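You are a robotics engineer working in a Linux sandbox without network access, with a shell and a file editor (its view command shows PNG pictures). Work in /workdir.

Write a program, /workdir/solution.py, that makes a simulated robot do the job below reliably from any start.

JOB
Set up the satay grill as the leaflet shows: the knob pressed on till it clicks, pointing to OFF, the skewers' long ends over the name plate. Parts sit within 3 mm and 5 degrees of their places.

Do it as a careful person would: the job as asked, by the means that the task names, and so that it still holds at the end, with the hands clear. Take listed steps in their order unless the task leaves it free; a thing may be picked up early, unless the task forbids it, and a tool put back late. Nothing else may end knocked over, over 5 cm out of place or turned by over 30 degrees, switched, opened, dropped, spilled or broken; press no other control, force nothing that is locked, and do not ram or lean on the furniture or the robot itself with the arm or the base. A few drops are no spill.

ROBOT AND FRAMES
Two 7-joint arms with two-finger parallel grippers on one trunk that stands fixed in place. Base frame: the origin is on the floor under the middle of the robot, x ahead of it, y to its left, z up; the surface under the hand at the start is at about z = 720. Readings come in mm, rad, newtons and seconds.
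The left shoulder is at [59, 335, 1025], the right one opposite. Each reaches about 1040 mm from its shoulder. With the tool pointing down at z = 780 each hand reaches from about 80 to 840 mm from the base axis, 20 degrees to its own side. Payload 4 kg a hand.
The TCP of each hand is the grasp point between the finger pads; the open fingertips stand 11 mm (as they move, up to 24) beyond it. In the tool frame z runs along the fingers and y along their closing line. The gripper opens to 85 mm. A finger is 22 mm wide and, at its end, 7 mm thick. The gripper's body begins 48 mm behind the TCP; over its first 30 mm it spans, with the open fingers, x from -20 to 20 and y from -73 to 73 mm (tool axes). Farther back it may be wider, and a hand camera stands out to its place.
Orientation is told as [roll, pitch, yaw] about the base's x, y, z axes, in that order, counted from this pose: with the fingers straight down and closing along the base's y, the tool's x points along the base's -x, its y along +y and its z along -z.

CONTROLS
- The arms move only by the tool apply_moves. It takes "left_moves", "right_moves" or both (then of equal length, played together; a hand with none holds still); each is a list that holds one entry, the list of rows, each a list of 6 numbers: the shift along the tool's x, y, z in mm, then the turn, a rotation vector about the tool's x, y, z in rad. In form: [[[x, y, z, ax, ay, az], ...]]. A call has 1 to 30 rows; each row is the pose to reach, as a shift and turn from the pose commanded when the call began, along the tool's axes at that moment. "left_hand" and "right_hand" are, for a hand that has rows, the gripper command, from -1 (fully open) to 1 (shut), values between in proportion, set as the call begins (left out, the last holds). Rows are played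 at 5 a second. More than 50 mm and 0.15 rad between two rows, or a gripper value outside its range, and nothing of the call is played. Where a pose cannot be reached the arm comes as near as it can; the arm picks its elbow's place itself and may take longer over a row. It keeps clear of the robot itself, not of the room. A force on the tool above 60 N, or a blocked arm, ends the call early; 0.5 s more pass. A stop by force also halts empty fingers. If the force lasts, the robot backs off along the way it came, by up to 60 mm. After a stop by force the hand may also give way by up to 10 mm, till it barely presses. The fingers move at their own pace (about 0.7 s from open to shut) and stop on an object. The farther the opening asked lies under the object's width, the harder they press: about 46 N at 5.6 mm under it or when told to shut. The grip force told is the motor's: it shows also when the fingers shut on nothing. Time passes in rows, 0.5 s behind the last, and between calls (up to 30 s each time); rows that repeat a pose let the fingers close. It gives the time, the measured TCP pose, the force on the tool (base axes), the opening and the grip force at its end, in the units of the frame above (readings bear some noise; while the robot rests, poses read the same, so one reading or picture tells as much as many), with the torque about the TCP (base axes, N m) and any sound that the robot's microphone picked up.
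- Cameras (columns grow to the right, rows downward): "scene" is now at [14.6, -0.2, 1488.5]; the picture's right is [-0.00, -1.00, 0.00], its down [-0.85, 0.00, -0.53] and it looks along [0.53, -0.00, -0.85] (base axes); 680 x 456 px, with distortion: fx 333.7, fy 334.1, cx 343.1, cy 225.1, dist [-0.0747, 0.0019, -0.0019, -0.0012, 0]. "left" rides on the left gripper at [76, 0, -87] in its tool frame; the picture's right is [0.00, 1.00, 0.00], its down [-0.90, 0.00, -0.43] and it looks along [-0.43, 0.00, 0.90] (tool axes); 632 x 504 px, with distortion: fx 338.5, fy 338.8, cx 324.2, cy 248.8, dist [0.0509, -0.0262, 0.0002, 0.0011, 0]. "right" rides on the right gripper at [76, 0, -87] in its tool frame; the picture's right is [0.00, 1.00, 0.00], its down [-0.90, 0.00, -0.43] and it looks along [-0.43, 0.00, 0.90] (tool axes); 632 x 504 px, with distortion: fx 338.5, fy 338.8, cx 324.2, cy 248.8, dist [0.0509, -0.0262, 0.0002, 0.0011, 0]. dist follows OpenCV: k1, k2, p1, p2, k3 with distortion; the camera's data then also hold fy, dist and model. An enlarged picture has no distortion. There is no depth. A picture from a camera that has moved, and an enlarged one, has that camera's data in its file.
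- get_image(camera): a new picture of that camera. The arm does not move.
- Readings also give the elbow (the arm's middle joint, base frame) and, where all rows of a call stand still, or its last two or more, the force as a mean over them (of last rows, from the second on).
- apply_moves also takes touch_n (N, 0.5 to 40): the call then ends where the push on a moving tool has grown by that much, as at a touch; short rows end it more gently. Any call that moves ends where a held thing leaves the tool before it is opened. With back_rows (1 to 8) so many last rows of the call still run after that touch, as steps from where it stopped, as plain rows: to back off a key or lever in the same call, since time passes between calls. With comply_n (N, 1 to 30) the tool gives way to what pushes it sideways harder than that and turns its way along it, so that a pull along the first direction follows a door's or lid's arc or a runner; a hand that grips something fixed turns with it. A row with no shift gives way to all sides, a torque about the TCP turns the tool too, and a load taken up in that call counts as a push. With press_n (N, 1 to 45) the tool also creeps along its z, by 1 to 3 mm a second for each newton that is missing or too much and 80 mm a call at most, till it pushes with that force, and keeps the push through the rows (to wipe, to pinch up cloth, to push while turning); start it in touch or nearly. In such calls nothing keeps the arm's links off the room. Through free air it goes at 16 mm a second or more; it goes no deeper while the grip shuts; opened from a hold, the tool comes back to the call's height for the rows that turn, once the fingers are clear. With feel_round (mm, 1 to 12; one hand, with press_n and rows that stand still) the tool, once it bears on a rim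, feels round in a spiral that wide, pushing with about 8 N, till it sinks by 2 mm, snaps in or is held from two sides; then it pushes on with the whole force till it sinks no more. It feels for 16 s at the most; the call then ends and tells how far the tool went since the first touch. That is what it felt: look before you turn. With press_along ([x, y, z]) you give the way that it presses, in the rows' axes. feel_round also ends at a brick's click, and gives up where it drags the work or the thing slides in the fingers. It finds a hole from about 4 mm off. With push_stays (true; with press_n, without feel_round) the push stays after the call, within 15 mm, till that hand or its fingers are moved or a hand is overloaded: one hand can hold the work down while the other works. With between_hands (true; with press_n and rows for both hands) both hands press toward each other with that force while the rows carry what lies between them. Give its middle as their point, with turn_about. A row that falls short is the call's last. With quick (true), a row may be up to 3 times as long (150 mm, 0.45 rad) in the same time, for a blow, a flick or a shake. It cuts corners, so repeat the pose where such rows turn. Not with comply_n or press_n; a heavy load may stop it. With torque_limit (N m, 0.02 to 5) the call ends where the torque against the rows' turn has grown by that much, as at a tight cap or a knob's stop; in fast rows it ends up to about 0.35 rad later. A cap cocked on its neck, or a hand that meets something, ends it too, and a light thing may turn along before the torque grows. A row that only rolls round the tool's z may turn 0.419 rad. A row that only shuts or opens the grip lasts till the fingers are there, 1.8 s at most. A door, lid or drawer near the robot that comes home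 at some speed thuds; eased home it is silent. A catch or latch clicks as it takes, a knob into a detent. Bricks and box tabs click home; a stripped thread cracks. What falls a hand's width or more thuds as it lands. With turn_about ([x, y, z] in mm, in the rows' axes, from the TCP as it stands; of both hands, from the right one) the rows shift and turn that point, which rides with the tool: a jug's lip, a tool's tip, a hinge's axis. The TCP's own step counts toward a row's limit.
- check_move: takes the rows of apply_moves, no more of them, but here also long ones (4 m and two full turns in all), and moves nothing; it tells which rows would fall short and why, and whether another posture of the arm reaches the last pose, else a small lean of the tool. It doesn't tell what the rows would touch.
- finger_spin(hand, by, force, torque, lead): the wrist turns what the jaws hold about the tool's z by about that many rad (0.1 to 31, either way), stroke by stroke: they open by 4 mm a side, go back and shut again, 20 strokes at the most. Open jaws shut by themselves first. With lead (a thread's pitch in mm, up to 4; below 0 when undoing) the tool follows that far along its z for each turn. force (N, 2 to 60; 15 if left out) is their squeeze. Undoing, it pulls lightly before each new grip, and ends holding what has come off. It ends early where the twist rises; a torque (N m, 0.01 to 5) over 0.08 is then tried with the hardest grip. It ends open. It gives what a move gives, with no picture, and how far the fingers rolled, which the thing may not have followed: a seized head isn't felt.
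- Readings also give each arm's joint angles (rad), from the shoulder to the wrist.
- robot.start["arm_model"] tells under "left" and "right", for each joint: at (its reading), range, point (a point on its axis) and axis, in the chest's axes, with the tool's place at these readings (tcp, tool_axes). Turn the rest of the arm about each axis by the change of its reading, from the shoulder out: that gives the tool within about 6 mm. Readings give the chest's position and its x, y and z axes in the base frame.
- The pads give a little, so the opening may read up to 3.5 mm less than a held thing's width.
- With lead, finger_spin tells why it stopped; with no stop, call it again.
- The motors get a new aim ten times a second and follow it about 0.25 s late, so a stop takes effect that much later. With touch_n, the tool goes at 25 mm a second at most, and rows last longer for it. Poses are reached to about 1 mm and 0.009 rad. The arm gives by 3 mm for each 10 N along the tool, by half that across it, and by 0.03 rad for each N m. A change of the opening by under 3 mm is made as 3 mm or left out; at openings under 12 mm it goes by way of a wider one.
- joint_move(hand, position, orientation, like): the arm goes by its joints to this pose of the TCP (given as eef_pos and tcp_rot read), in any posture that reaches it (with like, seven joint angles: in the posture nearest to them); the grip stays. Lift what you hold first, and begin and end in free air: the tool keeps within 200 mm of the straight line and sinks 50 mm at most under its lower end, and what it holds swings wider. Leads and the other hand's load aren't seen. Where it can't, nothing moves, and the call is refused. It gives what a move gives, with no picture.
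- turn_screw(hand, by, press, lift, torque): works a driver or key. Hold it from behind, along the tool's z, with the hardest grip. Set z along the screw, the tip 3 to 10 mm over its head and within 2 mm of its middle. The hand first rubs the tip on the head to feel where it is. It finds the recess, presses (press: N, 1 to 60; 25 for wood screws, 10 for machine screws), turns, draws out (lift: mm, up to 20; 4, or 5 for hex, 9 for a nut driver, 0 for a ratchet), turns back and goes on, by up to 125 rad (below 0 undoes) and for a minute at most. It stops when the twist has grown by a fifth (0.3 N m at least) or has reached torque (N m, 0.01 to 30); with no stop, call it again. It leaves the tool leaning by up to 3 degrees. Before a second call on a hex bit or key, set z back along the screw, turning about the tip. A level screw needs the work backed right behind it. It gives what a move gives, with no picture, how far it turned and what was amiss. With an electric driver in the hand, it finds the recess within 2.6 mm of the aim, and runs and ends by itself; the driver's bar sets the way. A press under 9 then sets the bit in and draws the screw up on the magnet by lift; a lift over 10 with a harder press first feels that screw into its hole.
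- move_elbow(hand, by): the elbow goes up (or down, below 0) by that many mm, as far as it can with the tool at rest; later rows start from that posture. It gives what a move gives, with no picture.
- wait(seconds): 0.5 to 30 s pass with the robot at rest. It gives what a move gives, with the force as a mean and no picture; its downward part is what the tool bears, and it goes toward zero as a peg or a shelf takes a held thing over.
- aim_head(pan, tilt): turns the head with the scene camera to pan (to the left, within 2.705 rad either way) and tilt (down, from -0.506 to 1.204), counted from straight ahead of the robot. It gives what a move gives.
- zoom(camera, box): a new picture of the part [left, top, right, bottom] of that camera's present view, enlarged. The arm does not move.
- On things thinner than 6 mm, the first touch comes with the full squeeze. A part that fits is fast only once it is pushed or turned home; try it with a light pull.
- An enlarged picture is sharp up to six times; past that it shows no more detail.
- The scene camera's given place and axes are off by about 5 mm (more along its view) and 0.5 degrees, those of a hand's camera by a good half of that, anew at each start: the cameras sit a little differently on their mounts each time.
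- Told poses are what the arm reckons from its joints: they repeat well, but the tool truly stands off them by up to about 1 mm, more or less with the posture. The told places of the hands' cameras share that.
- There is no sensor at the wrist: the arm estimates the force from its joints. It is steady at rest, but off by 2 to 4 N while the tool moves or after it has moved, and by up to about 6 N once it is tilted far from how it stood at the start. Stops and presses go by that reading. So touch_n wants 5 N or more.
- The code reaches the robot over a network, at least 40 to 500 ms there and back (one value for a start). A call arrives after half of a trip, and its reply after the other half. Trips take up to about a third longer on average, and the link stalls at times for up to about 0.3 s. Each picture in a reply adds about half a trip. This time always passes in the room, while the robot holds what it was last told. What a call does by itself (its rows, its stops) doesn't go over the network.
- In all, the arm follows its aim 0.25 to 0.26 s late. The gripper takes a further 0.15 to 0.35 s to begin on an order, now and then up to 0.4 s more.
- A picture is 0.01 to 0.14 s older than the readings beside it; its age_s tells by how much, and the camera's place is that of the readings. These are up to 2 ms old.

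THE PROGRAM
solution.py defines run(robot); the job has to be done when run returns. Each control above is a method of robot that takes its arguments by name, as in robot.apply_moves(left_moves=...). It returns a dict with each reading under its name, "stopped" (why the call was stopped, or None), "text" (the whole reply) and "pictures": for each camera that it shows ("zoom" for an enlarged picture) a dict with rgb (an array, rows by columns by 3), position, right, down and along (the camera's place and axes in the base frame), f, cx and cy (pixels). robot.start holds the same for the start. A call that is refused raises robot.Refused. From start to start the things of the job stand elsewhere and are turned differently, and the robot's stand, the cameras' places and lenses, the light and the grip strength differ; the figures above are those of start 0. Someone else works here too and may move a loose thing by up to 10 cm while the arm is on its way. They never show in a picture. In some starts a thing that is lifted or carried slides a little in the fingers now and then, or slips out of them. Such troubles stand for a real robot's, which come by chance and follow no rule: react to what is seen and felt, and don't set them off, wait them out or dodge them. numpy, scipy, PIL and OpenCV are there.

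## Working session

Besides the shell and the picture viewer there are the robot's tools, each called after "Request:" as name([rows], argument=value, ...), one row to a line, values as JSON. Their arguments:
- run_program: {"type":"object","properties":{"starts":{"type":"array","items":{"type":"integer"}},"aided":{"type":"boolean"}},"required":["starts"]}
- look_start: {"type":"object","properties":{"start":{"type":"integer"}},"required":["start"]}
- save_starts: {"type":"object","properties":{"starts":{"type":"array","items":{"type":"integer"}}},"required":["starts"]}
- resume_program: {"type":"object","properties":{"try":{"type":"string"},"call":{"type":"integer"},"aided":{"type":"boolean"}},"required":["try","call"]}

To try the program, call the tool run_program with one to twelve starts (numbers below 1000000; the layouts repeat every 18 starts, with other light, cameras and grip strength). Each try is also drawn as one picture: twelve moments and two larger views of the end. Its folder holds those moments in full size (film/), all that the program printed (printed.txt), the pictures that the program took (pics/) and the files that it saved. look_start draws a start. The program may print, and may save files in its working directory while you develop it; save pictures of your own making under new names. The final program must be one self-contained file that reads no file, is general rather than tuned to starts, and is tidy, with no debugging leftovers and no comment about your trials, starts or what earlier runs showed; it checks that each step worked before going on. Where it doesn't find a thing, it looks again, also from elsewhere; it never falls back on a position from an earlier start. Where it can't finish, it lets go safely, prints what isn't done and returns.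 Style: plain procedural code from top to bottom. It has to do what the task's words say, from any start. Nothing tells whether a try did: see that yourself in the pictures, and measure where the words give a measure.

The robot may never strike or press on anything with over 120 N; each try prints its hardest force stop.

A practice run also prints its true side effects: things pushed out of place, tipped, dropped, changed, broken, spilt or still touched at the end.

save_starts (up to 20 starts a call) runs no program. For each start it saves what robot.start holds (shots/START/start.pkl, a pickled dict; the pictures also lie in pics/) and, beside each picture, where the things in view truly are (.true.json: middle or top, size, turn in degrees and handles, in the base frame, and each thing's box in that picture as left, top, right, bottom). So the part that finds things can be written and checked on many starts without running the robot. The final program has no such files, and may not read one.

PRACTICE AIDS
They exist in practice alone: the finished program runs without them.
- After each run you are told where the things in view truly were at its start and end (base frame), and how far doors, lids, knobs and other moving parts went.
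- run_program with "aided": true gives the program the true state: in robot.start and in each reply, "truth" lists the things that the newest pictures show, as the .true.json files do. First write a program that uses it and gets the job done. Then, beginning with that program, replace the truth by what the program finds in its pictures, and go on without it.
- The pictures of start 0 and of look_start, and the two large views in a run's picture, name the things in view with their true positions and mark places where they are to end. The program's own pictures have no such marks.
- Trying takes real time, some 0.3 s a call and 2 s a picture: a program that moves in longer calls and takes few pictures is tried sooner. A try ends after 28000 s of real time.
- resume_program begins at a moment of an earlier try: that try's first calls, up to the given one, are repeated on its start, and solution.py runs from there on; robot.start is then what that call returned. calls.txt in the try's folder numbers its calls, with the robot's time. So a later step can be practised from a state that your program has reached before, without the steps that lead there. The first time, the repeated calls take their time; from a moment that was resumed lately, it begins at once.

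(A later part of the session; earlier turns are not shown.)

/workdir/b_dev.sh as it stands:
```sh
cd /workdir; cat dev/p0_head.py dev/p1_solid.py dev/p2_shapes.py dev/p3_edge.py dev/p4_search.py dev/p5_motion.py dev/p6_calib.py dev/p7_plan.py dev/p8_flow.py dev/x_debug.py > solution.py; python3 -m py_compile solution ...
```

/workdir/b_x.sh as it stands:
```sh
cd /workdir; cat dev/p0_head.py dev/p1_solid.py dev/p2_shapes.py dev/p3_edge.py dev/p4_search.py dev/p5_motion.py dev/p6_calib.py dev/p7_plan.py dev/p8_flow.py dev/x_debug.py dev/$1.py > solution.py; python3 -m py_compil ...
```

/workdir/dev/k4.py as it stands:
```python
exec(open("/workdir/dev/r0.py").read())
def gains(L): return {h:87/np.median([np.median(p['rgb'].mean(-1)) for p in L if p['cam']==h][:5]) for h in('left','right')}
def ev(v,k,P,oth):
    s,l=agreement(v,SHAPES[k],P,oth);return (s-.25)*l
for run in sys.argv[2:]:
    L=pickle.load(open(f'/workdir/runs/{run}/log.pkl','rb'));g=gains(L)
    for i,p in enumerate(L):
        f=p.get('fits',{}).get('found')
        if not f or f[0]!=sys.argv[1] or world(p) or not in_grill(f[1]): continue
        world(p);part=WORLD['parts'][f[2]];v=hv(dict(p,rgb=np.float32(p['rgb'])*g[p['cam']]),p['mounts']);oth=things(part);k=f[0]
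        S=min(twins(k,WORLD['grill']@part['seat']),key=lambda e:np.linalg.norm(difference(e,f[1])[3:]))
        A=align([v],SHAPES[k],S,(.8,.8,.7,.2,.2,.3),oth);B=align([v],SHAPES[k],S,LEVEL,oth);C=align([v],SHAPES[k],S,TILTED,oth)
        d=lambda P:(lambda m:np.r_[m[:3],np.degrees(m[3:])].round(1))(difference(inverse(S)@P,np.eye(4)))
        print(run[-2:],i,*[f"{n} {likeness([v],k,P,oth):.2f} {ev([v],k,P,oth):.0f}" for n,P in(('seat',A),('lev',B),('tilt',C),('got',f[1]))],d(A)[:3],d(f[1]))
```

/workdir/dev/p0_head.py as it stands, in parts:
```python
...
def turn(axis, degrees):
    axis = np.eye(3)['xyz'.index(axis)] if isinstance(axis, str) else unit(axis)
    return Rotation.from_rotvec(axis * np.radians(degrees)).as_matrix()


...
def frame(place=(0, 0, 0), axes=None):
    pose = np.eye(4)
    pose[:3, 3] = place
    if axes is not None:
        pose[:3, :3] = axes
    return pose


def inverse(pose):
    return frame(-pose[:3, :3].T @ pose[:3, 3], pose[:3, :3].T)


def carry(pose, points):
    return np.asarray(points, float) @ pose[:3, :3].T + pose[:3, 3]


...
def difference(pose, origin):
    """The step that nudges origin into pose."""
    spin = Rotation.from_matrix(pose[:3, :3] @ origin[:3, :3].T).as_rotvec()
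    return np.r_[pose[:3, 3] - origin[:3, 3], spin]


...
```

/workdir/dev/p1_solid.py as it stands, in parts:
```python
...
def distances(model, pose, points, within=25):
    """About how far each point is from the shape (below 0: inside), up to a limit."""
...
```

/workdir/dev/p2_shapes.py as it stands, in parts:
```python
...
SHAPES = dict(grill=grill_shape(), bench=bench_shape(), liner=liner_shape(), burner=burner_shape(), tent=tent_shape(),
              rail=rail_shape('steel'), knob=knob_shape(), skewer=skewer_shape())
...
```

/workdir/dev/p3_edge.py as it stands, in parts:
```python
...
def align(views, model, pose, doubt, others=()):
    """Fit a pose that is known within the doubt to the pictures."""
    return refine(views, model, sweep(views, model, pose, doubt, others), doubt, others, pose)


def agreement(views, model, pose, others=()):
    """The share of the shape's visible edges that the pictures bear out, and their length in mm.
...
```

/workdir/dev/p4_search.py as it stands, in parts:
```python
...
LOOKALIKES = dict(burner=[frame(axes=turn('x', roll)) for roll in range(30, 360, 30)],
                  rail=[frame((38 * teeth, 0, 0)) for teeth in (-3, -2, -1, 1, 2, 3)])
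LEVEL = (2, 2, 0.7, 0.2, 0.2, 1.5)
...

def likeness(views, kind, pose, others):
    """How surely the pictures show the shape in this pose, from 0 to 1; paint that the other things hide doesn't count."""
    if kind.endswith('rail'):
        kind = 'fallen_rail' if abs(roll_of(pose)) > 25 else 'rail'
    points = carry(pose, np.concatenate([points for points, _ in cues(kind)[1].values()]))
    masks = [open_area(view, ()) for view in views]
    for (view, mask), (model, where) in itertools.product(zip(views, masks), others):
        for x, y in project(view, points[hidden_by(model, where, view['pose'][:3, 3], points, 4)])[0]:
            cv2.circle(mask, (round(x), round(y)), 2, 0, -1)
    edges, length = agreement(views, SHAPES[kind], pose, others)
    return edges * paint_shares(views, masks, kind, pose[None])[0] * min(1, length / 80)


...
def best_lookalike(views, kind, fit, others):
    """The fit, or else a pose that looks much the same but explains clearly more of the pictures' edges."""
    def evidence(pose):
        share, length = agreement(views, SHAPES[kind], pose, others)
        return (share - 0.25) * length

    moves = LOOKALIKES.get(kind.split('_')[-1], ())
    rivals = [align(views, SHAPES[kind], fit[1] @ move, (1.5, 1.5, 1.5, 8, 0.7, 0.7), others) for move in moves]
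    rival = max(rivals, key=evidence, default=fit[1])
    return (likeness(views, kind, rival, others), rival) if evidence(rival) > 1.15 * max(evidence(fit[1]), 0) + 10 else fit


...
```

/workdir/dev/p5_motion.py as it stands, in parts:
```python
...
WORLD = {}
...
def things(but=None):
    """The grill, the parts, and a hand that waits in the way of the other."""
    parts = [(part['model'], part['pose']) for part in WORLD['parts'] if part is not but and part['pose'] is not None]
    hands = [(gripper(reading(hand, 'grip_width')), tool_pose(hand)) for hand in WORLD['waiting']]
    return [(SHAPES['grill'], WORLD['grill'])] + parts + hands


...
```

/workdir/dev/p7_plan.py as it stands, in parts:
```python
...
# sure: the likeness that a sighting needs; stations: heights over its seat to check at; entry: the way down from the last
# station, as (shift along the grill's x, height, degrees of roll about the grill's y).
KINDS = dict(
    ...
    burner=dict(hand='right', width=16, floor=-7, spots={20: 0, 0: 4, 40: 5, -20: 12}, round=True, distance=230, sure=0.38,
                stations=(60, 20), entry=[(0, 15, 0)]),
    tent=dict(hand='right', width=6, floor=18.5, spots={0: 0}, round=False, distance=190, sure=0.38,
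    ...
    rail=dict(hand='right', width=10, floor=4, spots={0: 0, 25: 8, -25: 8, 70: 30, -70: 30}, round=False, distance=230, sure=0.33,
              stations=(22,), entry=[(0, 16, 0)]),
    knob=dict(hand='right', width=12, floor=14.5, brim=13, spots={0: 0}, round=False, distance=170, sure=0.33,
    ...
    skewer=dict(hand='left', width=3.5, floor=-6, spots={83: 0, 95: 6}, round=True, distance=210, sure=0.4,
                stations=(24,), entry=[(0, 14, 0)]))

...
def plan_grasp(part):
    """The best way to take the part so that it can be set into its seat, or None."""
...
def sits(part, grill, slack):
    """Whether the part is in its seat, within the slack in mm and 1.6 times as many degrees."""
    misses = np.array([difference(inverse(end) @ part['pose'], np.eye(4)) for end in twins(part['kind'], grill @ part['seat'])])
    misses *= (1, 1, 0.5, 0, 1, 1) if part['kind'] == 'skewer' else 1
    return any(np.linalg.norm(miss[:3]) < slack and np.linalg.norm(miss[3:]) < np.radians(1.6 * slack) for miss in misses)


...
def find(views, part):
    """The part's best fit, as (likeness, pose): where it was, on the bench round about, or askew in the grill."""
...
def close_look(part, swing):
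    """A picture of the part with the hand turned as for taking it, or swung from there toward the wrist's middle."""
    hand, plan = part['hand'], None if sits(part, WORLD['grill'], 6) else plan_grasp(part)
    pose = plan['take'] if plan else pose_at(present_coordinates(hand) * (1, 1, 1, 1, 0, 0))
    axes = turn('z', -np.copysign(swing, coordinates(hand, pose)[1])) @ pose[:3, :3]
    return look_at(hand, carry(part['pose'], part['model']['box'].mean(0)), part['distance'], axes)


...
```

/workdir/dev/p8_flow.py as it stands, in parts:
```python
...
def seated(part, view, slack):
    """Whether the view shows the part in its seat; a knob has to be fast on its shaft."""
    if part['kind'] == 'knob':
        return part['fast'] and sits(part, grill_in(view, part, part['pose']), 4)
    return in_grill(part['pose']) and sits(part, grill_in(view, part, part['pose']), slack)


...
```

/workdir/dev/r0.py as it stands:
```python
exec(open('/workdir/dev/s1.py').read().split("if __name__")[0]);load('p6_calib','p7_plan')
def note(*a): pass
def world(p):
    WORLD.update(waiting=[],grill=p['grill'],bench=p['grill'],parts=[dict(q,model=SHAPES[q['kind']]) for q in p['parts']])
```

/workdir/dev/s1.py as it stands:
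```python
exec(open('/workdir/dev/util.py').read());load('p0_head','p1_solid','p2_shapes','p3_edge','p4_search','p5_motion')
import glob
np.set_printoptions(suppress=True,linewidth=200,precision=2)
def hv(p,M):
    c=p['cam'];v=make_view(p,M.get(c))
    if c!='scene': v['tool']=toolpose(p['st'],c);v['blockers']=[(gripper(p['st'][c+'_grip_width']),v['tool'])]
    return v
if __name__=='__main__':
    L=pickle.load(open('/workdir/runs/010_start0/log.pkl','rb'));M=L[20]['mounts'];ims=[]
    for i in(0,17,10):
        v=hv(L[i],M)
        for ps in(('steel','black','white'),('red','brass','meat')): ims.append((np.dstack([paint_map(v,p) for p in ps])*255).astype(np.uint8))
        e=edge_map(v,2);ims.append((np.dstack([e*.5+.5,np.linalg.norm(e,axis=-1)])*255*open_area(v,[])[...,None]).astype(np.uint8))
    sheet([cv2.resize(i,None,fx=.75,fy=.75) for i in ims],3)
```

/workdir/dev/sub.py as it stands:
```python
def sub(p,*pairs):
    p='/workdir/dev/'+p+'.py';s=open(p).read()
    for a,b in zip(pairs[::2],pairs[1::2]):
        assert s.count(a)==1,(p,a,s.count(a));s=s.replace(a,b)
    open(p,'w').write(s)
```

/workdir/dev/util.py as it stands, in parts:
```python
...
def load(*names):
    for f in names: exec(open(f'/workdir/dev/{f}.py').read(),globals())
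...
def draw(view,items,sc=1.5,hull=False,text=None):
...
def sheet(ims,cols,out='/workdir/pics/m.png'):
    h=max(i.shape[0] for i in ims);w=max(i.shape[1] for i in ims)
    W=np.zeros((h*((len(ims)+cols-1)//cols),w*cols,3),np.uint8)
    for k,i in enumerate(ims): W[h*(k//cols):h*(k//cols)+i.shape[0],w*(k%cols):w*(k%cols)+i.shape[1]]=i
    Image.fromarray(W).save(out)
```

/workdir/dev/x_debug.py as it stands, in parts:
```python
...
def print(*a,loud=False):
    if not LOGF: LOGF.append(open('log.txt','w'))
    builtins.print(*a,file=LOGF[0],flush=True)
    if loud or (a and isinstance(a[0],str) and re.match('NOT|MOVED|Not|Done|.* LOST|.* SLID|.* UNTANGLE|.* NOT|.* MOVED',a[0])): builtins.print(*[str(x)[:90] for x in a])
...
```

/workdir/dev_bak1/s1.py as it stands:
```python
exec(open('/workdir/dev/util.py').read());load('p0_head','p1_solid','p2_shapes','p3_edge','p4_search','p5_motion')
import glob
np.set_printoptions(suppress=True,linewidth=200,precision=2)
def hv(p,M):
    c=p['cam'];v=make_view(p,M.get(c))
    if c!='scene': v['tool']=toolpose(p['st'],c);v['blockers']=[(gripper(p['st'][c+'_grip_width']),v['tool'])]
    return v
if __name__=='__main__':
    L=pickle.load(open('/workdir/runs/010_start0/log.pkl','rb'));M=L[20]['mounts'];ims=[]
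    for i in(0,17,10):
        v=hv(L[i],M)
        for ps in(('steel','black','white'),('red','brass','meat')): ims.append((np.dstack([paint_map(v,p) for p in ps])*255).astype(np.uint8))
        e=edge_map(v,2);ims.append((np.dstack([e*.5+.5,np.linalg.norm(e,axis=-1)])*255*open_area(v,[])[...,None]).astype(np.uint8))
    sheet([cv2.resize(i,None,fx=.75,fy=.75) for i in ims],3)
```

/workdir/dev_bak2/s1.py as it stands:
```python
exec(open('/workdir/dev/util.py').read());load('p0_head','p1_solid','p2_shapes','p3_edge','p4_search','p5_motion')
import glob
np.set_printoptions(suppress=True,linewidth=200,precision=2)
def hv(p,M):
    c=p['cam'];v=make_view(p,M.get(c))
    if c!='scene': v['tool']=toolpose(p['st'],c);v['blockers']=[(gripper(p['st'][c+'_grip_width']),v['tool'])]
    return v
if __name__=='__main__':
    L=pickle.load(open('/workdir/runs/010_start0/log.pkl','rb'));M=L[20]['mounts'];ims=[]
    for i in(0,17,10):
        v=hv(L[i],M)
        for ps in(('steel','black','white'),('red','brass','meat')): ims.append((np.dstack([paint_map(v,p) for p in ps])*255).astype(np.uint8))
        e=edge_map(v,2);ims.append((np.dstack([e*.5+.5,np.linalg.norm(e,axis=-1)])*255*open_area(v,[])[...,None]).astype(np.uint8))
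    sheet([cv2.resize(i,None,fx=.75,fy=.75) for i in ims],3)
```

```bash
cd /workdir; export OMP_NUM_THREADS=1 OPENBLAS_NUM_THREADS=1; cat dev/r2.py; python3 dev/k4.py burner 021_start76 020_start67 | sed 's/  */ /g'; cat > dev/k5.py <<'E'
exec(open("/workdir/dev/k4.py").read().split('for run in')[0])
L=pickle.load(open('/workdir/runs/020_start67/log.pkl','rb'));p=L[27];world(p);part=WORLD['parts'][1];oth=things(part);v=hv(p,p['mounts']);k='burner'
S=align([v],SHAPES[k],WORLD['grill']@part['seat'],LEVEL,oth)
for r in range(0,360,30):
    P=align([v],SHAPES[k],S@frame(axes=turn('x',r)),(1.5,1.5,1.5,8,.7,.7),oth);m=difference(inverse(S)@P,np.eye(4))
    print(r,np.round(agreement([v],SHAPES[k],P,oth),2),round(ev([v],k,P,oth)),round(likeness([v],k,P,oth),2),m[:3].round(1),np.degrees(m[3:]).round())
E
python3 dev/k5.py
```

```text
exec(open("/workdir/dev/r0.py").read());exec(open('/workdir/dev/r8.py').read().split('\n',1)[1].split('if __name')[0])
CASES+=[('014_start48',(13,14),5,(469,17,740),-91,101),('014_start47',(19,20),5,(508,19,740),-90,-101),('014_start49',(19,20),5,(609,20,740),-90,-101),('014_start48',(29,30),1,(437,29,759),-90,-68),('015_start46',(16,17),1,(439,-70,759),-90,-68)]
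for r,ids,k,c,yaw,roll in CASES[int(sys.argv[1])::2]:
    L=pickle.load(open(f'/workdir/runs/{r}/log.pkl','rb'))
    for i in ids:
        p=L[i];world(p);v=hv(p,p['mounts']);t=time.time();P=true_pose(c,yaw,roll)
        part=min((q for q in WORLD['parts'] if q['kind']==('burner' if k==1 else 'rail') and not q['fitted']),key=lambda q:0 if q['pose'] is None else np.linalg.norm(q['pose'][:3,3]-P[:3,3]) ) if '014' not in r else WORLD['parts'][p['part']]
        if '013' in r or '015_start47' in r: part=WORLD['parts'][6]
        if '015_start47' in r: WORLD['parts'][5]['pose']=None
        part['pose']=frame((c[0]+(25 if roll>0 else -25),c[1]+5,735+24*(k==1)),turn('z',-90)@turn('x',10))
        f,Q=find([v],part);d=carry(Q,(0,0,13*(k>1)))-c
        print(r[-7:],i,f"{f:.2f} off {d.round()} yaw {heading(Q):.0f} roll {roll_of(Q):.0f}",round(time.time()-t,1))
76 30 seat 0.42 265 lev 0.42 262 tilt 0.36 185 got 0.42 262 [-0.1 0.2 -0.4] [-0.1 0.2 -0.3 -0. 0. 0.2]
67 27 seat 0.38 222 lev 0.16 -2 tilt 0.34 177 got 0.46 329 [-0.5 -0. -0.2] [ 0.5 -0.6 -7.9 -85.1 3.6 3.6]
67 28 seat 0.48 300 lev 0.48 299 tilt 0.49 302 got 0.35 132 [-0.2 -0.2 -0.1] [ -0.5 -0.6 -8.7 -85.1 3.5 3.6]
67 29 seat 0.47 300 lev 0.47 299 tilt 0.41 230 got 0.50 249 [-0.3 -0.2 0. ] [ -0.4 -1.3 -5.8 175.2 -0.2 -4.4]
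67 30 seat 0.50 369 lev 0.50 371 tilt 0.50 370 got 0.49 355 [-0.5 -0.4 -0.1] [-0.5 -0.4 -0.1 -0.6 -0. 0.1]
0 [  0.55 793.46] 241 0.38 [-2.4 -0.1 -0.1] [-3.  0. -0.]
30 [  0.13 812.09] -99 0.08 [ 1.5 -0.1 -1.2] [27.  0.  0.]
60 [  0.15 804.55] -82 0.11 [-2.   0.1 -0.8] [48.  0. -0.]
90 [  0.39 605.44] 84 0.25 [ 1.9 -0.2 -1.5] [105.   0.   0.]
120 [  0.36 606.2 ] 66 0.23 [ 1.8 -0.1 -1.6] [108.   0.  -0.]
150 [  0.43 592.5 ] 107 0.31 [-1.9 -0.1 -0.6] [138.   0.  -1.]
180 [  0.57 555.84] 177 0.38 [-3.1  0.  -1.2] [-177.   -0.    1.]
210 [  0.49 590.17] 141 0.33 [-2.  -0.1 -0.5] [-165.    0.    1.]
240 [  0.42 606.2 ] 101 0.3 [-1.7 -0.1 -0.1] [-107.    0.    1.]
270 [  0.54 759.69] 219 0.35 [ 2.  -0.4 -2.2] [-78.  -0.   0.]
300 [  0.37 803.02] 99 0.27 [-1.8 -0.1 -0.8] [-68.   1.   0.]
330 [  0.22 808.38] -27 0.15 [-2.  -0.1 -0.6] [-30.   0.   0.]
```

```bash
cd /workdir; export OMP_NUM_THREADS=1 OPENBLAS_NUM_THREADS=1; grep -n "^burner\|== burner" runs/020_start67/log.txt | tail -14 | cut -c1-120;  python3 - <<'E'
exec(open("/workdir/dev/r0.py").read())
L=pickle.load(open('/workdir/runs/020_start67/log.pkl','rb'));ims=[]
for i in(27,):
    p=L[i];world(p);v=hv(p,p['mounts']);f=p['fits']['found']
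    for it in([],[(SHAPES['burner'],f[1])],[(SHAPES['burner'],WORLD['grill']@WORLD['parts'][1]['seat'])]):
        ims.append(draw(v,it,1.8)[0:760,380:800])
    print(distances(SHAPES['grill'],WORLD['grill'],carry(f[1],SHAPES['burner']['hull'])).min())
    for q in WORLD['parts']: print(q['kind'],distances(SHAPES['grill'],np.eye(4),carry(q['seat'],q['model']['hull'])).min().round(1),end='; ')
sheet(ims,3)
E
```

```text
99:burner held #26 [-0.28  0.01 -0.32] [0.36 0.02 0.13] [0.7  0.66 0.65] 
100:burner grill #26 [-0.14 -0.2   0.11] [ 0.02 -0.01  0.08] [   0.58 1849.92]
103:burner down #26 [-0.15 -0.13 -0.02] [-0.1   0.18  0.07]
107:burner found #27 0.46 [ 0.28 -0.41 -8.02] [-85.14   3.63   3.54] 
108:burner MOVED or unsure 27 0.46 [ 0.28 -0.41 -8.02] [-85.14   3.63   3.54]
110:burner found #28 0.44 [-0.93  0.9  -0.09] [ 0.01 -0.04 -0.12] 
111:== burner located #28 [-0.5  -0.57 -8.74] [-85.13   3.47   3.55] cpu 75.6
112:burner grill #28 [ 0.08 -0.25  0.25] [0.   0.   0.05] [   0.59 4164.5 ]
113:burner plan #28 None
114:burner plan #28 None
116:burner found #29 0.5 [-0.14 -2.96 -0.51] [-99.52   1.73  -0.89] 
118:burner found #30 0.41 [-0.41 -0.49 -5.79] [-175.85    0.43    4.5 ] 
119:== burner located #30 [-0.52 -0.37 -0.08] [-0.62 -0.02  0.14] cpu 83.4
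120:burner grill #30 [0.22 0.26 0.32] [-0.    0.    0.08] [   0.58 3905.97]
-7.82354736328125
liner 0.2; burner -1.9; tent 0.0; tent 0.0; tent 0.0; rail 0.0; rail 0.0; knob 0.5; skewer 13.0; skewer 13.0; skewer 13.0; skewer 13.0; skewer 13.0; skewer 13.0; 
```

View /workdir/pics/m.png

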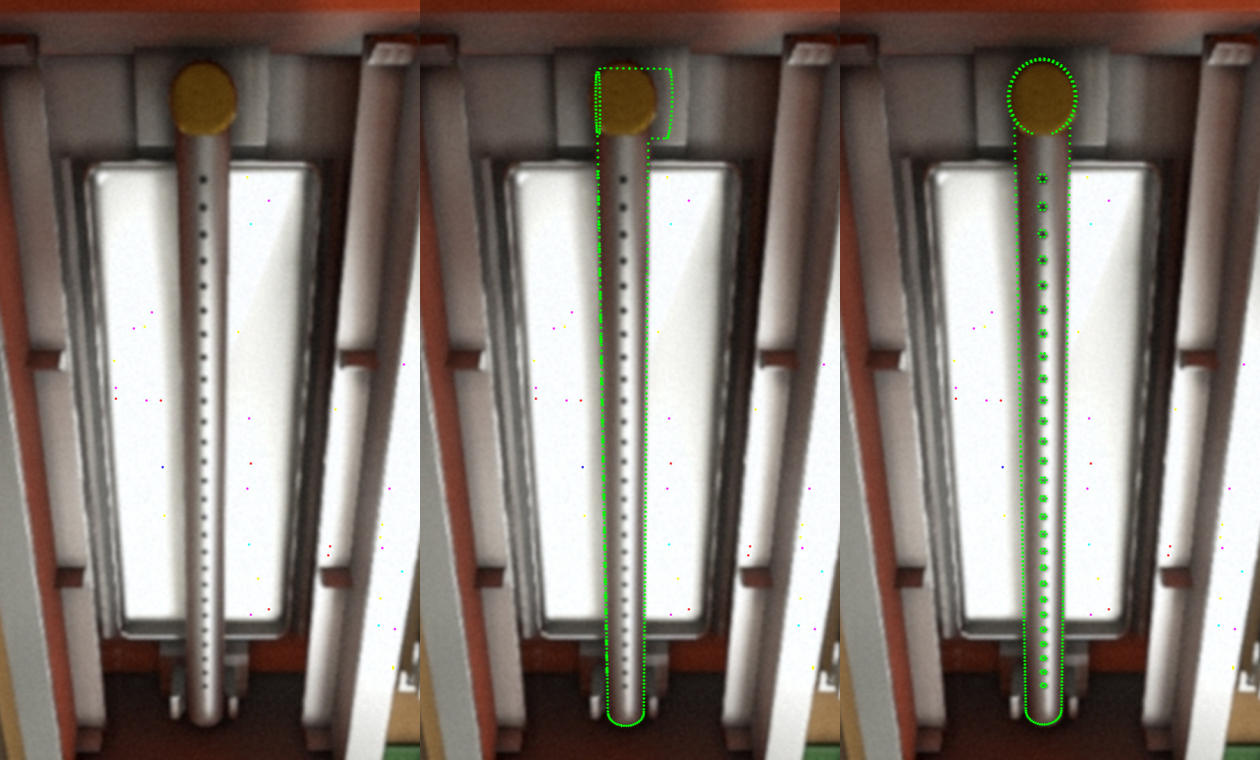

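```bash
cd /workdir; export OMP_NUM_THREADS=1 OPENBLAS_NUM_THREADS=1; cat > dev/k6.py <<'E'
"re-run find on each first look after a delivery"
exec(open("/workdir/dev/k4.py").read().split('for run in')[0])
kinds=sys.argv[1].split(',');n=bad=0;lo={}
for d in sorted(g for a in sys.argv[3:] for g in glob.glob(f'/workdir/runs/{a}')):
    L=pickle.load(open(d+'/log.pkl','rb'));g=gains(L)
    for i,p in enumerate(L):
        f=p.get('fits',{}).get('found')
        if not f or f[0] not in kinds or 'held' not in L[i-1]['tag']: continue
        world(p);part=WORLD['parts'][f[2]];v=hv(dict(p,rgb=np.float32(p['rgb'])*g[p['cam']]),p['mounts']);S=part['pose']
        if not sits(part,WORLD['grill'],4): continue
        for rep in range(int(sys.argv[2])):
            part['pose']=S;l,P=find([v],part);part['pose']=P;ok=seated(part,v,1.9);n+=1;lo[f[0]]=min(lo.get(f[0],1),round(l,2))
            m=difference(inverse(S)@P,np.eye(4))
            if not ok or l<part['sure']: bad+=1;print(d[-11:],i,f[0],round(l,2),ok,m[:3].round(1),np.degrees(m[3:]).round(1))
print(n,'looks',bad,'bad',lo)
E
sed -i "s/load('p6_calib','p7_plan')/load('p6_calib','p7_plan','p8_flow')/" dev/r0.py
(python3 dev/k6.py burner,rail 3 020_start67 021_start76 > /tmp/a0.txt; python3 dev/r2.py 0 > /tmp/r2a0.txt) & (python3 dev/r2.py 1 > /tmp/r2a1.txt); wait; cat /tmp/a0.txt; cat /tmp/r2a0.txt /tmp/r2a1.txt | sed 's/  */ /g' | paste - - 
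```

```text
020_start67 27 burner 0.38 True [-0.7  0.1 -0.3] [ 0.  0. -0.]
020_start67 27 burner 0.38 True [-0.7  0.1 -0.3] [ 0.   0.1 -0. ]
020_start67 27 burner 0.38 True [-0.7  0.1 -0.3] [ 0.  0. -0.]
020_start67 56 rail 0.33 True [-0.2  1.2 -0.1] [ 0.  -0.   0.3]
020_start67 56 rail 0.33 True [-0.3  1.2 -0.1] [ 0.  -0.   0.2]
020_start67 56 rail 0.33 True [-0.2  1.2 -0.1] [ 0.  -0.   0.3]
021_start76 55 rail 0.33 False [-38.1   2.4  -0.7] [4.1 0.1 0.2]
021_start76 55 rail 0.33 False [-0.3  1.3 -0.2] [0.  0.  0.7]
021_start76 55 rail 0.33 False [-0.3  1.3 -0.2] [0.  0.  0.7]
021_start76 62 rail 0.32 False [-0.9  1.2 -0.1] [0.  0.  0.4]
21 looks 10 bad {'burner': np.float64(0.38), 'rail': np.float64(0.32)}
start45 34 0.42 off [-0. -1. 1.] yaw 90 roll 101 3.1	start45 35 0.11 off [ 24. 53. 103.] yaw -90 roll -0 5.6
start45 36 0.09 off [-65. 8. 93.] yaw -1 roll 0 5.9	start45 37 0.45 off [ 0. -1. 0.] yaw 90 roll 101 3.2
start47 26 0.47 off [58. 1. -1.] yaw -90 roll -0 1.9	start47 27 0.47 off [57. 1. -1.] yaw -90 roll -0 1.9
start47 32 0.53 off [-1. -1. -0.] yaw -91 roll 45 4.6	start47 35 0.50 off [-1. -1. -1.] yaw -91 roll 45 4.9
start46 19 0.52 off [-1. 2. 1.] yaw -91 roll 98 3.5	start46 20 0.46 off [-1. 2. 1.] yaw -91 roll 97 3.6
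start47 19 0.12 off [ 43. 36. 103.] yaw -81 roll -0 5.9	start47 20 0.15 off [27. 36. 93.] yaw -82 roll -0 5.6
start48 29 0.63 off [ 2. -0. -0.] yaw -90 roll -69 2.5	start48 30 0.54 off [ 1. -0. -0.] yaw -90 roll -66 2.4
start48 37 0.35 off [-1. 1. 0.] yaw 94 roll 101 3.2	start48 38 0.50 off [-1. -0. 0.] yaw 94 roll 101 3.0
start48 39 0.08 off [ 22. -25. 93.] yaw 77 roll 0 5.9	start48 40 0.55 off [-1. -0. -0.] yaw 94 roll 101 3.3
start45 53 0.50 off [ 0. -1. 0.] yaw -90 roll 101 3.5	start45 54 0.49 off [-0. -0. 0.] yaw -90 roll 101 3.5
start45 55 0.48 off [ 0. -1. 1.] yaw -90 roll 101 3.5	start48 13 0.60 off [-1. -0. 0.] yaw -91 roll 101 3.4
start48 14 0.56 off [-1. -0. 0.] yaw -91 roll 101 3.4	start49 19 0.10 off [ 34. -49. 118.] yaw -92 roll -0 6.0
start49 20 0.15 off [ 28. 28. 103.] yaw -82 roll -0 6.0	start46 16 0.47 off [-26. 2. -5.] yaw -89 roll -119 4.5
start46 17 0.36 off [-17. 25. 10.] yaw 90 roll 67 5.9	
```

```bash
cd /workdir; export OMP_NUM_THREADS=1 OPENBLAS_NUM_THREADS=1; python3 - <<'E'
exec(open('dev/sub.py').read())
sub('p4_search','''def likeness(views, kind, pose, others):''','''def sunk(kind, pose, others):
    """Whether the shape would reach into the grill's body."""
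    return any(distances(model, where, carry(pose, SHAPES[kind]['hull'])).min() < -4.5 for model, where in others if model is SHAPES['grill'])


def likeness(views, kind, pose, others):''',
"* min(1, length / 80)\n","* min(1, length / 80) * (0.7 if sunk(kind, pose, others) else 1)\n",
'''    moves = LOOKALIKES.get(kind.split('_')[-1], ())
    rivals = [align(views, SHAPES[kind], fit[1] @ move, (1.5, 1.5, 1.5, 8, 0.7, 0.7), others) for move in moves]
    rival = max(rivals, key=evidence, default=fit[1])
    return (likeness(views, kind, rival, others), rival) if evidence(rival) > 1.15 * max(evidence(fit[1]), 0) + 10 else fit
''','''    moves = LOOKALIKES.get(kind.split('_')[-1])
    if moves is None:
        return fit
    same, *rivals = [align(views, SHAPES[kind], fit[1] @ move, (1.5, 1.5, 1.5, 8, 0.7, 0.7), others) for move in [np.eye(4)] + moves]
    rival = max((pose for pose in rivals if not sunk(kind, pose, others)), key=evidence, default=same)
    return (likeness(views, kind, rival, others), rival) if evidence(rival) > 1.15 * max(evidence(fit[1]), evidence(same), 0) + 10 else fit
''')
sub('p7_plan',"""    misses *= (1, 1, 0.5, 0, 1, 1) if part['kind'] == 'skewer' else 1
""","""    misses *= part.get('weights', 1)
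""",
"# station, as (shift along the grill's x, height, degrees of roll about the grill's y).","# station, as (shift along the grill's x, height, degrees of roll about the grill's y); weights: how much it counts that\n# the part seems off its seat, along and about its own axes.",
"stations=(22,), entry=[(0, 16, 0)]),","stations=(22,), entry=[(0, 16, 0)], weights=(0.7, 0.7, 0.7, 0.5, 1, 1)),",
"stations=(60, 20), entry=[(0, 15, 0)]),","stations=(60, 20), entry=[(0, 15, 0)], weights=(1, 1, 0.8, 0.7, 1, 1)),",
"stations=(24,), entry=[(0, 14, 0)]))","stations=(24,), entry=[(0, 14, 0)], weights=(1, 1, 0.5, 0, 1, 1)))",
'''    """A picture of the part with the hand turned as for taking it, or swung from there toward the wrist's middle."""
    hand, plan = part['hand'], None if sits(part, WORLD['grill'], 6) else plan_grasp(part)
''','''    """A picture of the part with the hand turned as for taking it, or swung from there toward the wrist's middle.
    A seated rail is always looked at aslant, since end on its edges run into those of the grill's lip."""
    hand, in_seat = part['hand'], sits(part, WORLD['grill'], 6)
    plan, swing = None if in_seat else plan_grasp(part), swing + 35 * (in_seat and part['kind'] == 'rail')
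''')
E
(python3 dev/k6.py burner,rail 3 020_start67 021_start76 > /tmp/a0.txt; python3 dev/r2.py 0 > /tmp/r2b0.txt) & (python3 dev/r2.py 1 > /tmp/r2b1.txt); wait; cat /tmp/a0.txt; for k in 0 1; do diff <(awk '{NF--;print}' /tmp/r2a$k.txt) <(awk '{NF--;print}' /tmp/r2b$k.txt) | grep '^>' | sed 's/  */ /g' | paste - - ; done
```

```text
020_start67 27 burner 0.38 True [-0.7 -0.  -0.3] [-0.  0.  0.]
020_start67 27 burner 0.38 True [-0.7  0.1 -0.2] [-0.  0. -0.]
020_start67 27 burner 0.38 True [-0.7  0.1 -0.3] [-0.  0. -0.]
020_start67 56 rail 0.33 True [-0.2  1.2 -0.1] [ 0.  -0.   0.3]
020_start67 56 rail 0.33 True [-0.2  1.2 -0.1] [ 0.  -0.   0.3]
020_start67 56 rail 0.33 True [-0.2  1.2 -0.1] [ 0.  -0.   0.3]
021_start76 55 rail 0.33 True [-0.3  1.3 -0.2] [-0.   0.   0.7]
021_start76 55 rail 0.33 False [-0.3  1.3 -0.2] [-0.   0.   0.7]
021_start76 55 rail 0.33 False [-38.1   2.4  -0.7] [4.  0.1 0.2]
21 looks 9 bad {'burner': np.float64(0.38), 'rail': np.float64(0.33)}
> start45 35 0.13 off [ 24. 68. 103.] yaw -90 roll -0	> start45 36 0.09 off [-65. -4. 93.] yaw 12 roll -0
> start47 27 0.46 off [57. 1. -1.] yaw -90 roll -0	> start47 19 0.11 off [ 31. -10. 118.] yaw -90 roll -0
> start47 20 0.13 off [25. 36. 93.] yaw -81 roll -0	> start48 29 0.62 off [ 2. -0. -0.] yaw -90 roll -69
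> start48 30 0.48 off [2. 1. 0.] yaw -90 roll 62	
> start48 39 0.08 off [ 24. -25. 93.] yaw 77 roll 0	> start45 53 0.50 off [ 0. -0. 0.] yaw -90 roll 101
> start49 19 0.09 off [ 34. -49. 118.] yaw -90 roll -0	> start46 16 0.43 off [-24. 2. -0.] yaw -89 roll 44
> start46 17 0.38 off [-17. 49. 11.] yaw 90 roll -89	
```

```bash
cd /workdir; export OMP_NUM_THREADS=1 OPENBLAS_NUM_THREADS=1; python3 - <<'E'
exec(open('dev/sub.py').read())
sub('p4_search','''    moves = LOOKALIKES.get(kind.split('_')[-1])
    if moves is None:
        return fit
    same, *rivals = [align(views, SHAPES[kind], fit[1] @ move, (1.5, 1.5, 1.5, 8, 0.7, 0.7), others) for move in [np.eye(4)] + moves]
    rival = max((pose for pose in rivals if not sunk(kind, pose, others)), key=evidence, default=same)
    return (likeness(views, kind, rival, others), rival) if evidence(rival) > 1.15 * max(evidence(fit[1]), evidence(same), 0) + 10 else fit
''','''    moves = LOOKALIKES.get(kind.split('_')[-1], ())
    rivals = [align(views, SHAPES[kind], fit[1] @ move, (1.5, 1.5, 1.5, 8, 0.7, 0.7), others) for move in moves]
    rival = max((pose for pose in rivals if not sunk(kind, pose, others)), key=evidence, default=fit[1])
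    return (likeness(views, kind, rival, others), rival) if evidence(rival) > 1.15 * max(evidence(fit[1]), 0) + 10 else fit
''')
E
cat > dev/k7.py <<'E'
exec(open("/workdir/dev/k4.py").read().split('for run in')[0])
for run,i in(('021_start76',56),('020_start67',57)):
    L=pickle.load(open(f'/workdir/runs/{run}/log.pkl','rb'));g=gains(L);p=L[i];f=p['fits']['found']
    world(p);part=WORLD['parts'][f[2]];v=hv(dict(p,rgb=np.float32(p['rgb'])*g[p['cam']]),p['mounts']);S=WORLD['grill']@part['seat']
    for rep in range(6):
        part['pose']=S;l,P=find([v],part);part['pose']=P;ok=seated(part,v,1.9);m=difference(inverse(S)@P,np.eye(4))
        print(run,round(l,2),ok,m[:3].round(1),np.degrees(m[3:]).round(1))
E
python3 dev/k7.py & python3 dev/k6.py liner,tent,knob,skewer 1 020_start67 021_start76 021_start70 021_start77; wait
```

```text
021_start76 0.39 True [0.1 0.  0.2] [-0.  -0.   0.3]
021_start76 0.39 True [0.1 0.  0.2] [-0.  -0.   0.3]
021_start76 0.39 True [0.1 0.  0.2] [-0.  -0.   0.3]
021_start76 0.39 True [0.1 0.  0.2] [-0.  -0.   0.3]
021_start76 0.39 True [ 0.2 -0.   0.2] [-0.  -0.   0.3]
021_start76 0.39 True [0.1 0.  0.2] [-0.  -0.   0.3]
020_start67 0.41 True [ 0.4  0.  -0. ] [-0.  -0.   0.3]
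020_start67 0.41 True [0.4 0.  0. ] [-0.  -0.   0.2]
020_start67 0.41 True [0.4 0.1 0. ] [-0.  -0.   0.3]
020_start67 0.41 True [0.4 0.1 0. ] [-0.  -0.   0.3]
020_start67 0.41 True [0.4 0.1 0. ] [-0.  -0.   0.3]
020_start67 0.41 True [0.4 0.  0. ] [-0.  -0.   0.3]
44 looks 0 bad {'liner': np.float64(0.69), 'tent': np.float64(0.43), 'knob': np.float64(0.39), 'skewer': np.float64(0.46)}
```

```bash
cd /workdir; sh b_dev.sh; rm -rf dev_bak5; cp -r dev dev_bak5
```

```text
(no output)
```

Request:
run_program(starts=[78,79,80,84,86,83])

```text
start 78: the program ran to its end; ended at 750 s after 328 calls; force stops 0; side effects: none; picture: runs/022_start78/film.png
truly, at the start (base frame, mm): drip liner middle [612.0, -443.0, 744.0], turned -173.0 degrees; burner tube middle [489.0, 30.0, 756.0], turned -90.0 degrees; flame tent middle [525.0, -301.0, 751.0], turned 0.0 degrees; flame tent middle [635.0, -269.0, 751.0], turned -89.0 degrees; flame tent middle [745.0, -301.0, 751.0], turned 0.0 degrees; notched rail middle [576.0, 20.0, 748.0], turned -90.0 degrees; notched rail middle [533.0, 20.0, 748.0], turned -90.0 degrees; satay skewer middle [510.0, 300.0, 748.0], turned 0.0 degrees; satay skewer middle [560.0, 300.0, 748.0], turned 0.0 degrees; satay skewer middle [610.0, 300.0, 748.0], turned 0.0 degrees; satay skewer middle [660.0, 300.0, 748.0], turned 0.0 degrees; satay skewer middle [710.0, 300.0, 748.0], turned 0.0 degrees; satay skewer middle [760.0, 300.0, 748.0], turned 0.0 degrees; grill knob middle [500.0, -157.0, 749.0], turned -21.0 degrees; leaf platter middle [635.0, 301.0, 737.0], turned -90.0 degrees; grill board middle [635.0, -30.0, 739.0], turned -90.0 degrees
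truly, at the end (base frame, mm): drip liner middle [685.0, -5.0, 764.0], turned -90.0 degrees; burner tube middle [684.0, -6.0, 782.0], turned -90.0 degrees; flame tent middle [684.0, 79.0, 809.0], turned -90.0 degrees; flame tent middle [685.0, -6.0, 809.0], turned -90.0 degrees; flame tent middle [685.0, -89.0, 809.0], turned 90.0 degrees; notched rail middle [623.0, -5.0, 833.0], turned -90.0 degrees; notched rail middle [747.0, -5.0, 833.0], turned -90.0 degrees; satay skewer middle [664.0, -101.0, 838.0], turned -90.0 degrees; satay skewer middle [665.0, -63.0, 838.0], turned -90.0 degrees; satay skewer middle [665.0, -25.0, 837.0], turned -90.0 degrees; satay skewer middle [665.0, 14.0, 837.0], turned -90.0 degrees; satay skewer middle [665.0, 52.0, 838.0], turned -90.0 degrees; satay skewer middle [665.0, 90.0, 838.0], turned -90.0 degrees; grill knob middle [625.0, -177.0, 829.0], turned -90.0 degrees; leaf platter middle [635.0, 301.0, 737.0], turned -90.0 degrees
knob MOVED or unsure 52 0.68 [-10.94 -55.77  -0.37] [ 0.03  0.42 -1.44]
knob SLID 55 [-2.13  1.28 -5.56] [ 0.    1.47 -0.01]
Done: the grill is set up as the leaflet shows.

start 79: the program ran to its end; ended at 994 s after 367 calls; force stops 0; side effects: none; picture: runs/022_start79/film.png
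truly, at the start (base frame, mm): drip liner middle [585.0, -425.0, 744.0], turned 0.0 degrees; burner tube middle [439.0, 30.0, 756.0], turned -90.0 degrees; flame tent middle [475.0, -301.0, 751.0], turned 0.0 degrees; flame tent middle [585.0, -301.0, 751.0], turned 0.0 degrees; flame tent middle [695.0, -301.0, 751.0], turned 0.0 degrees; notched rail middle [526.0, 20.0, 748.0], turned -90.0 degrees; notched rail middle [483.0, 20.0, 748.0], turned -90.0 degrees; satay skewer middle [460.0, 300.0, 748.0], turned 0.0 degrees; satay skewer middle [510.0, 300.0, 748.0], turned 0.0 degrees; satay skewer middle [560.0, 300.0, 748.0], turned 0.0 degrees; satay skewer middle [610.0, 300.0, 748.0], turned 0.0 degrees; satay skewer middle [660.0, 300.0, 748.0], turned 0.0 degrees; satay skewer middle [710.0, 300.0, 748.0], turned 0.0 degrees; grill knob middle [406.0, -196.0, 742.0], turned -87.0 degrees; grill body middle [635.0, -44.0, 784.0], turned -90.0 degrees; leaf platter middle [585.0, 301.0, 737.0], turned -90.0 degrees
truly, at the end (base frame, mm): drip liner middle [635.0, -5.0, 764.0], turned 90.0 degrees; burner tube middle [635.0, -5.0, 782.0], turned -90.0 degrees; flame tent middle [635.0, 79.0, 809.0], turned -90.0 degrees; flame tent middle [635.0, -5.0, 809.0], turned 90.0 degrees; flame tent middle [636.0, -89.0, 809.0], turned 89.0 degrees; notched rail middle [573.0, -5.0, 833.0], turned -90.0 degrees; notched rail middle [697.0, -5.0, 833.0], turned -90.0 degrees; satay skewer middle [615.0, -100.0, 838.0], turned -90.0 degrees; satay skewer middle [615.0, -62.0, 838.0], turned -90.0 degrees; satay skewer middle [615.0, -25.0, 838.0], turned -91.0 degrees; satay skewer middle [615.0, 14.0, 838.0], turned -90.0 degrees; satay skewer middle [615.0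, 52.0, 838.0], turned -90.0 degrees; satay skewer middle [615.0, 90.0, 838.0], turned -90.0 degrees; grill knob middle [575.0, -177.0, 829.0], turned -90.0 degrees; leaf platter middle [585.0, 301.0, 737.0], turned -90.0 degrees; grill body middle [635.0, -44.0, 784.0], turned -90.0 degrees
tent SLID 29 [  0.1   -0.65 -11.82] [-0.06 -0.37 -0.05]
tent MOVED or unsure 30 0.34 [-34.25  51.13  25.89] [ 0.9   2.62 64.03]
tent MOVED or unsure 31 0.22 [ 14.58  17.61 -25.14] [-0.05 -0.01  0.55]
tent MOVED or unsure 32 0.25 [ 17.96  24.76 -25.25] [ 0.    0.04 -3.55]
tent MOVED or unsure 36 0.35 [11.56 24.76 84.86] [ -0.08   0.16 -79.99]
tent MOVED or unsure 37 0.34 [0.04 0.03 0.44] [-0.06 -0.01  0.05]
tent MOVED or unsure 38 0.56 [  0.4   -1.61 -11.61] [-15.03  -0.68  -0.05]
knob SLID 66 [-2.03 -0.4  -0.17] [ 0.01  2.91 -0.01]
Done: the grill is set up as the leaflet shows.

start 80: the program ran to its end; ended at 763 s after 337 calls; force stops 0; side effects: none; picture: runs/022_start80/film.png
truly, at the start (base frame, mm): drip liner middle [485.0, -425.0, 744.0], turned 0.0 degrees; burner tube middle [339.0, 30.0, 756.0], turned -90.0 degrees; flame tent middle [375.0, -301.0, 751.0], turned 0.0 degrees; flame tent middle [485.0, -301.0, 751.0], turned 0.0 degrees; flame tent middle [595.0, -301.0, 751.0], turned 0.0 degrees; notched rail middle [426.0, 20.0, 748.0], turned -90.0 degrees; notched rail middle [383.0, 20.0, 748.0], turned -90.0 degrees; satay skewer middle [360.0, 300.0, 748.0], turned 0.0 degrees; satay skewer middle [410.0, 300.0, 748.0], turned 0.0 degrees; satay skewer middle [460.0, 300.0, 748.0], turned 0.0 degrees; satay skewer middle [510.0, 300.0, 748.0], turned 0.0 degrees; satay skewer middle [560.0, 300.0, 748.0], turned 0.0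 degrees; satay skewer middle [610.0, 300.0, 748.0], turned 0.0 degrees; grill knob middle [392.0, -190.0, 749.0], turned -102.0 degrees; grill body middle [535.0, -44.0, 784.0], turned -90.0 degrees; grill board middle [485.0, -30.0, 739.0], turned -90.0 degrees
truly, at the end (base frame, mm): drip liner middle [534.0, -5.0, 764.0], turned 90.0 degrees; burner tube middle [535.0, -6.0, 782.0], turned -90.0 degrees; flame tent middle [535.0, 79.0, 809.0], turned 90.0 degrees; flame tent middle [535.0, -5.0, 809.0], turned 90.0 degrees; flame tent middle [535.0, -89.0, 809.0], turned 90.0 degrees; notched rail middle [473.0, -5.0, 833.0], turned -90.0 degrees; notched rail middle [597.0, -6.0, 833.0], turned -90.0 degrees; satay skewer middle [515.0, -99.0, 838.0], turned -90.0 degrees; satay skewer middle [514.0, -63.0, 838.0], turned -91.0 degrees; satay skewer middle [516.0, -24.0, 838.0], turned -90.0 degrees; satay skewer middle [515.0, 15.0, 838.0], turned -91.0 degrees; satay skewer middle [516.0, 52.0, 837.0], turned -90.0 degrees; satay skewer middle [516.0, 89.0, 838.0], turned -91.0 degrees; grill knob middle [475.0, -177.0, 829.0], turned -91.0 degrees; leaf platter middle [485.0, 301.0, 737.0], turned -90.0 degrees; grill body middle [535.0, -44.0, 784.0], turned -90.0 degrees
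liner MOVED at hover #17
liner MOVED or unsure 18 0.7 [-41.02  16.57  -0.18] [ 0.02 -0.06  0.81]
Done: the grill is set up as the leaflet shows.

start 84: the program ran to its end; ended at 780 s after 321 calls; force stops 0; side effects: none; picture: runs/022_start84/film.png
truly, at the start (base frame, mm): drip liner middle [554.0, -445.0, 744.0], turned -157.0 degrees; burner tube middle [439.0, 30.0, 756.0], turned -90.0 degrees; flame tent middle [475.0, -301.0, 751.0], turned 0.0 degrees; flame tent middle [585.0, -301.0, 751.0], turned 0.0 degrees; flame tent middle [718.0, -297.0, 751.0], turned -175.0 degrees; notched rail middle [526.0, 20.0, 748.0], turned -90.0 degrees; notched rail middle [483.0, 20.0, 748.0], turned -90.0 degrees; satay skewer middle [460.0, 300.0, 748.0], turned 0.0 degrees; satay skewer middle [510.0, 300.0, 748.0], turned 0.0 degrees; satay skewer middle [560.0, 300.0, 748.0], turned 0.0 degrees; satay skewer middle [610.0, 300.0, 748.0], turned 0.0 degrees; satay skewer middle [660.0, 300.0, 748.0], turned 0.0 degrees; satay skewer middle [710.0, 300.0, 748.0], turned 0.0 degrees; grill knob middle [493.0, -166.0, 749.0], turned 104.0 degrees; grill body middle [635.0, -44.0, 784.0], turned -90.0 degrees; leaf platter middle [585.0, 301.0, 737.0], turned -90.0 degrees
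truly, at the end (base frame, mm): drip liner middle [634.0, -6.0, 764.0], turned -90.0 degrees; burner tube middle [634.0, -6.0, 782.0], turned -90.0 degrees; flame tent middle [635.0, 79.0, 809.0], turned -90.0 degrees; flame tent middle [635.0, -5.0, 809.0], turned 90.0 degrees; flame tent middle [635.0, -89.0, 809.0], turned -90.0 degrees; notched rail middle [573.0, -5.0, 833.0], turned -90.0 degrees; notched rail middle [697.0, -6.0, 833.0], turned -90.0 degrees; satay skewer middle [617.0, -100.0, 838.0], turned -90.0 degrees; satay skewer middle [616.0, -62.0, 838.0], turned -90.0 degrees; satay skewer middle [617.0, -24.0, 838.0], turned -90.0 degrees; satay skewer middle [617.0, 14.0, 837.0], turned -90.0 degrees; satay skewer middle [617.0, 52.0, 838.0], turned -90.0 degrees; satay skewer middle [616.0, 90.0, 837.0], turned -90.0 degrees; grill knob middle [575.0, -177.0, 829.0], turned -90.0 degrees; leaf platter middle [585.0, 301.0, 737.0], turned -90.0 degrees; grill body middle [635.0, -44.0, 784.0], turned -90.0 degrees
knob SLID 54 [ 0.51 -0.34 -5.63] [-0.03  0.17 -0.03]
knob SLID 55 [ 2.48 -0.07 -3.36] [-0.   -2.66 -0.05]
Done: the grill is set up as the leaflet shows.

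start 86: the program ran to its end; ended at 775 s after 325 calls; force stops 0; side effects: none; picture: runs/022_start86/film.png
truly, at the start (base frame, mm): drip liner middle [512.0, -476.0, 743.0], turned 7.0 degrees; burner tube middle [339.0, 30.0, 756.0], turned -90.0 degrees; flame tent middle [375.0, -301.0, 751.0], turned 0.0 degrees; flame tent middle [485.0, -301.0, 751.0], turned 0.0 degrees; flame tent middle [595.0, -301.0, 751.0], turned 0.0 degrees; notched rail middle [426.0, 20.0, 748.0], turned -90.0 degrees; notched rail middle [383.0, 20.0, 748.0], turned -90.0 degrees; satay skewer middle [360.0, 300.0, 748.0], turned 0.0 degrees; satay skewer middle [410.0, 300.0, 748.0], turned 0.0 degrees; satay skewer middle [460.0, 300.0, 748.0], turned 0.0 degrees; satay skewer middle [510.0, 300.0, 748.0], turned 0.0 degrees; satay skewer middle [560.0, 300.0, 748.0], turned 0.0 degrees; satay skewer middle [610.0, 300.0, 748.0], turned 0.0 degrees; grill knob middle [330.0, -173.0, 749.0], turned 159.0 degrees; grill body middle [535.0, -44.0, 784.0], turned -90.0 degrees; grill board middle [485.0, -30.0, 739.0], turned -90.0 degrees
truly, at the end (base frame, mm): drip liner middle [535.0, -4.0, 764.0], turned 90.0 degrees; burner tube middle [535.0, -6.0, 782.0], turned -90.0 degrees; flame tent middle [534.0, 79.0, 809.0], turned 90.0 degrees; flame tent middle [536.0, -5.0, 809.0], turned 90.0 degrees; flame tent middle [535.0, -89.0, 809.0], turned 90.0 degrees; notched rail middle [474.0, -5.0, 833.0], turned -90.0 degrees; notched rail middle [598.0, -5.0, 833.0], turned -90.0 degrees; satay skewer middle [515.0, -101.0, 837.0], turned -90.0 degrees; satay skewer middle [516.0, -62.0, 837.0], turned -90.0 degrees; satay skewer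 middle [515.0, -24.0, 837.0], turned -89.0 degrees; satay skewer middle [515.0, 14.0, 837.0], turned -90.0 degrees; satay skewer middle [514.0, 52.0, 837.0], turned -90.0 degrees; satay skewer middle [515.0, 90.0, 837.0], turned -90.0 degrees; grill knob middle [475.0, -177.0, 829.0], turned -90.0 degrees; leaf platter middle [485.0, 301.0, 737.0], turned -90.0 degrees; grill body middle [535.0, -44.0, 784.0], turned -90.0 degrees
liner SLID 19 [  0.19  -0.85 -10.57] [-0.01  1.25  0.11]
tent SLID 31 [-0.46  0.81 -3.86] [0.02 0.59 0.01]
Done: the grill is set up as the leaflet shows.

start 83: the program ran to its end; ended at 831 s after 318 calls; force stops 0; side effects: none; picture: runs/022_start83/film.png
truly, at the start (base frame, mm): drip liner middle [487.0, -447.0, 744.0], turned 170.0 degrees; burner tube middle [389.0, 30.0, 756.0], turned -90.0 degrees; flame tent middle [425.0, -301.0, 751.0], turned 0.0 degrees; flame tent middle [535.0, -301.0, 751.0], turned 0.0 degrees; flame tent middle [645.0, -301.0, 751.0], turned 0.0 degrees; notched rail middle [476.0, 20.0, 748.0], turned -90.0 degrees; notched rail middle [433.0, 20.0, 748.0], turned -90.0 degrees; satay skewer middle [410.0, 300.0, 748.0], turned 0.0 degrees; satay skewer middle [460.0, 300.0, 748.0], turned 0.0 degrees; satay skewer middle [510.0, 300.0, 748.0], turned 0.0 degrees; satay skewer middle [560.0, 300.0, 748.0], turned 0.0 degrees; satay skewer middle [610.0, 300.0, 748.0], turned 0.0 degrees; satay skewer middle [660.0, 300.0, 748.0], turned 0.0 degrees; grill knob middle [373.0, -213.0, 749.0], turned 102.0 degrees; grill body middle [585.0, -44.0, 784.0], turned -90.0 degrees; leaf platter middle [535.0, 301.0, 737.0], turned -90.0 degrees
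truly, at the end (base frame, mm): drip liner middle [584.0, -5.0, 764.0], turned -90.0 degrees; burner tube middle [584.0, -6.0, 782.0], turned -90.0 degrees; flame tent middle [585.0, 78.0, 809.0], turned 90.0 degrees; flame tent middle [584.0, -6.0, 809.0], turned 90.0 degrees; flame tent middle [585.0, -90.0, 809.0], turned 90.0 degrees; notched rail middle [523.0, -5.0, 833.0], turned -90.0 degrees; notched rail middle [648.0, -5.0, 833.0], turned -90.0 degrees; satay skewer middle [566.0, -100.0, 837.0], turned -90.0 degrees; satay skewer middle [567.0, -62.0, 837.0], turned -89.0 degrees; satay skewer middle [566.0, -25.0, 837.0], turned -90.0 degrees; satay skewer middle [567.0, 13.0, 837.0], turned -90.0 degrees; satay skewer middle [568.0, 52.0, 837.0], turned -90.0 degrees; satay skewer middle [566.0, 89.0, 837.0], turned -90.0 degrees; grill knob middle [525.0, -177.0, 829.0], turned -90.0 degrees; leaf platter middle [535.0, 301.0, 737.0], turned -90.0 degrees; grill body middle [585.0, -44.0, 784.0], turned -90.0 degrees
Done: the grill is set up as the leaflet shows.
```

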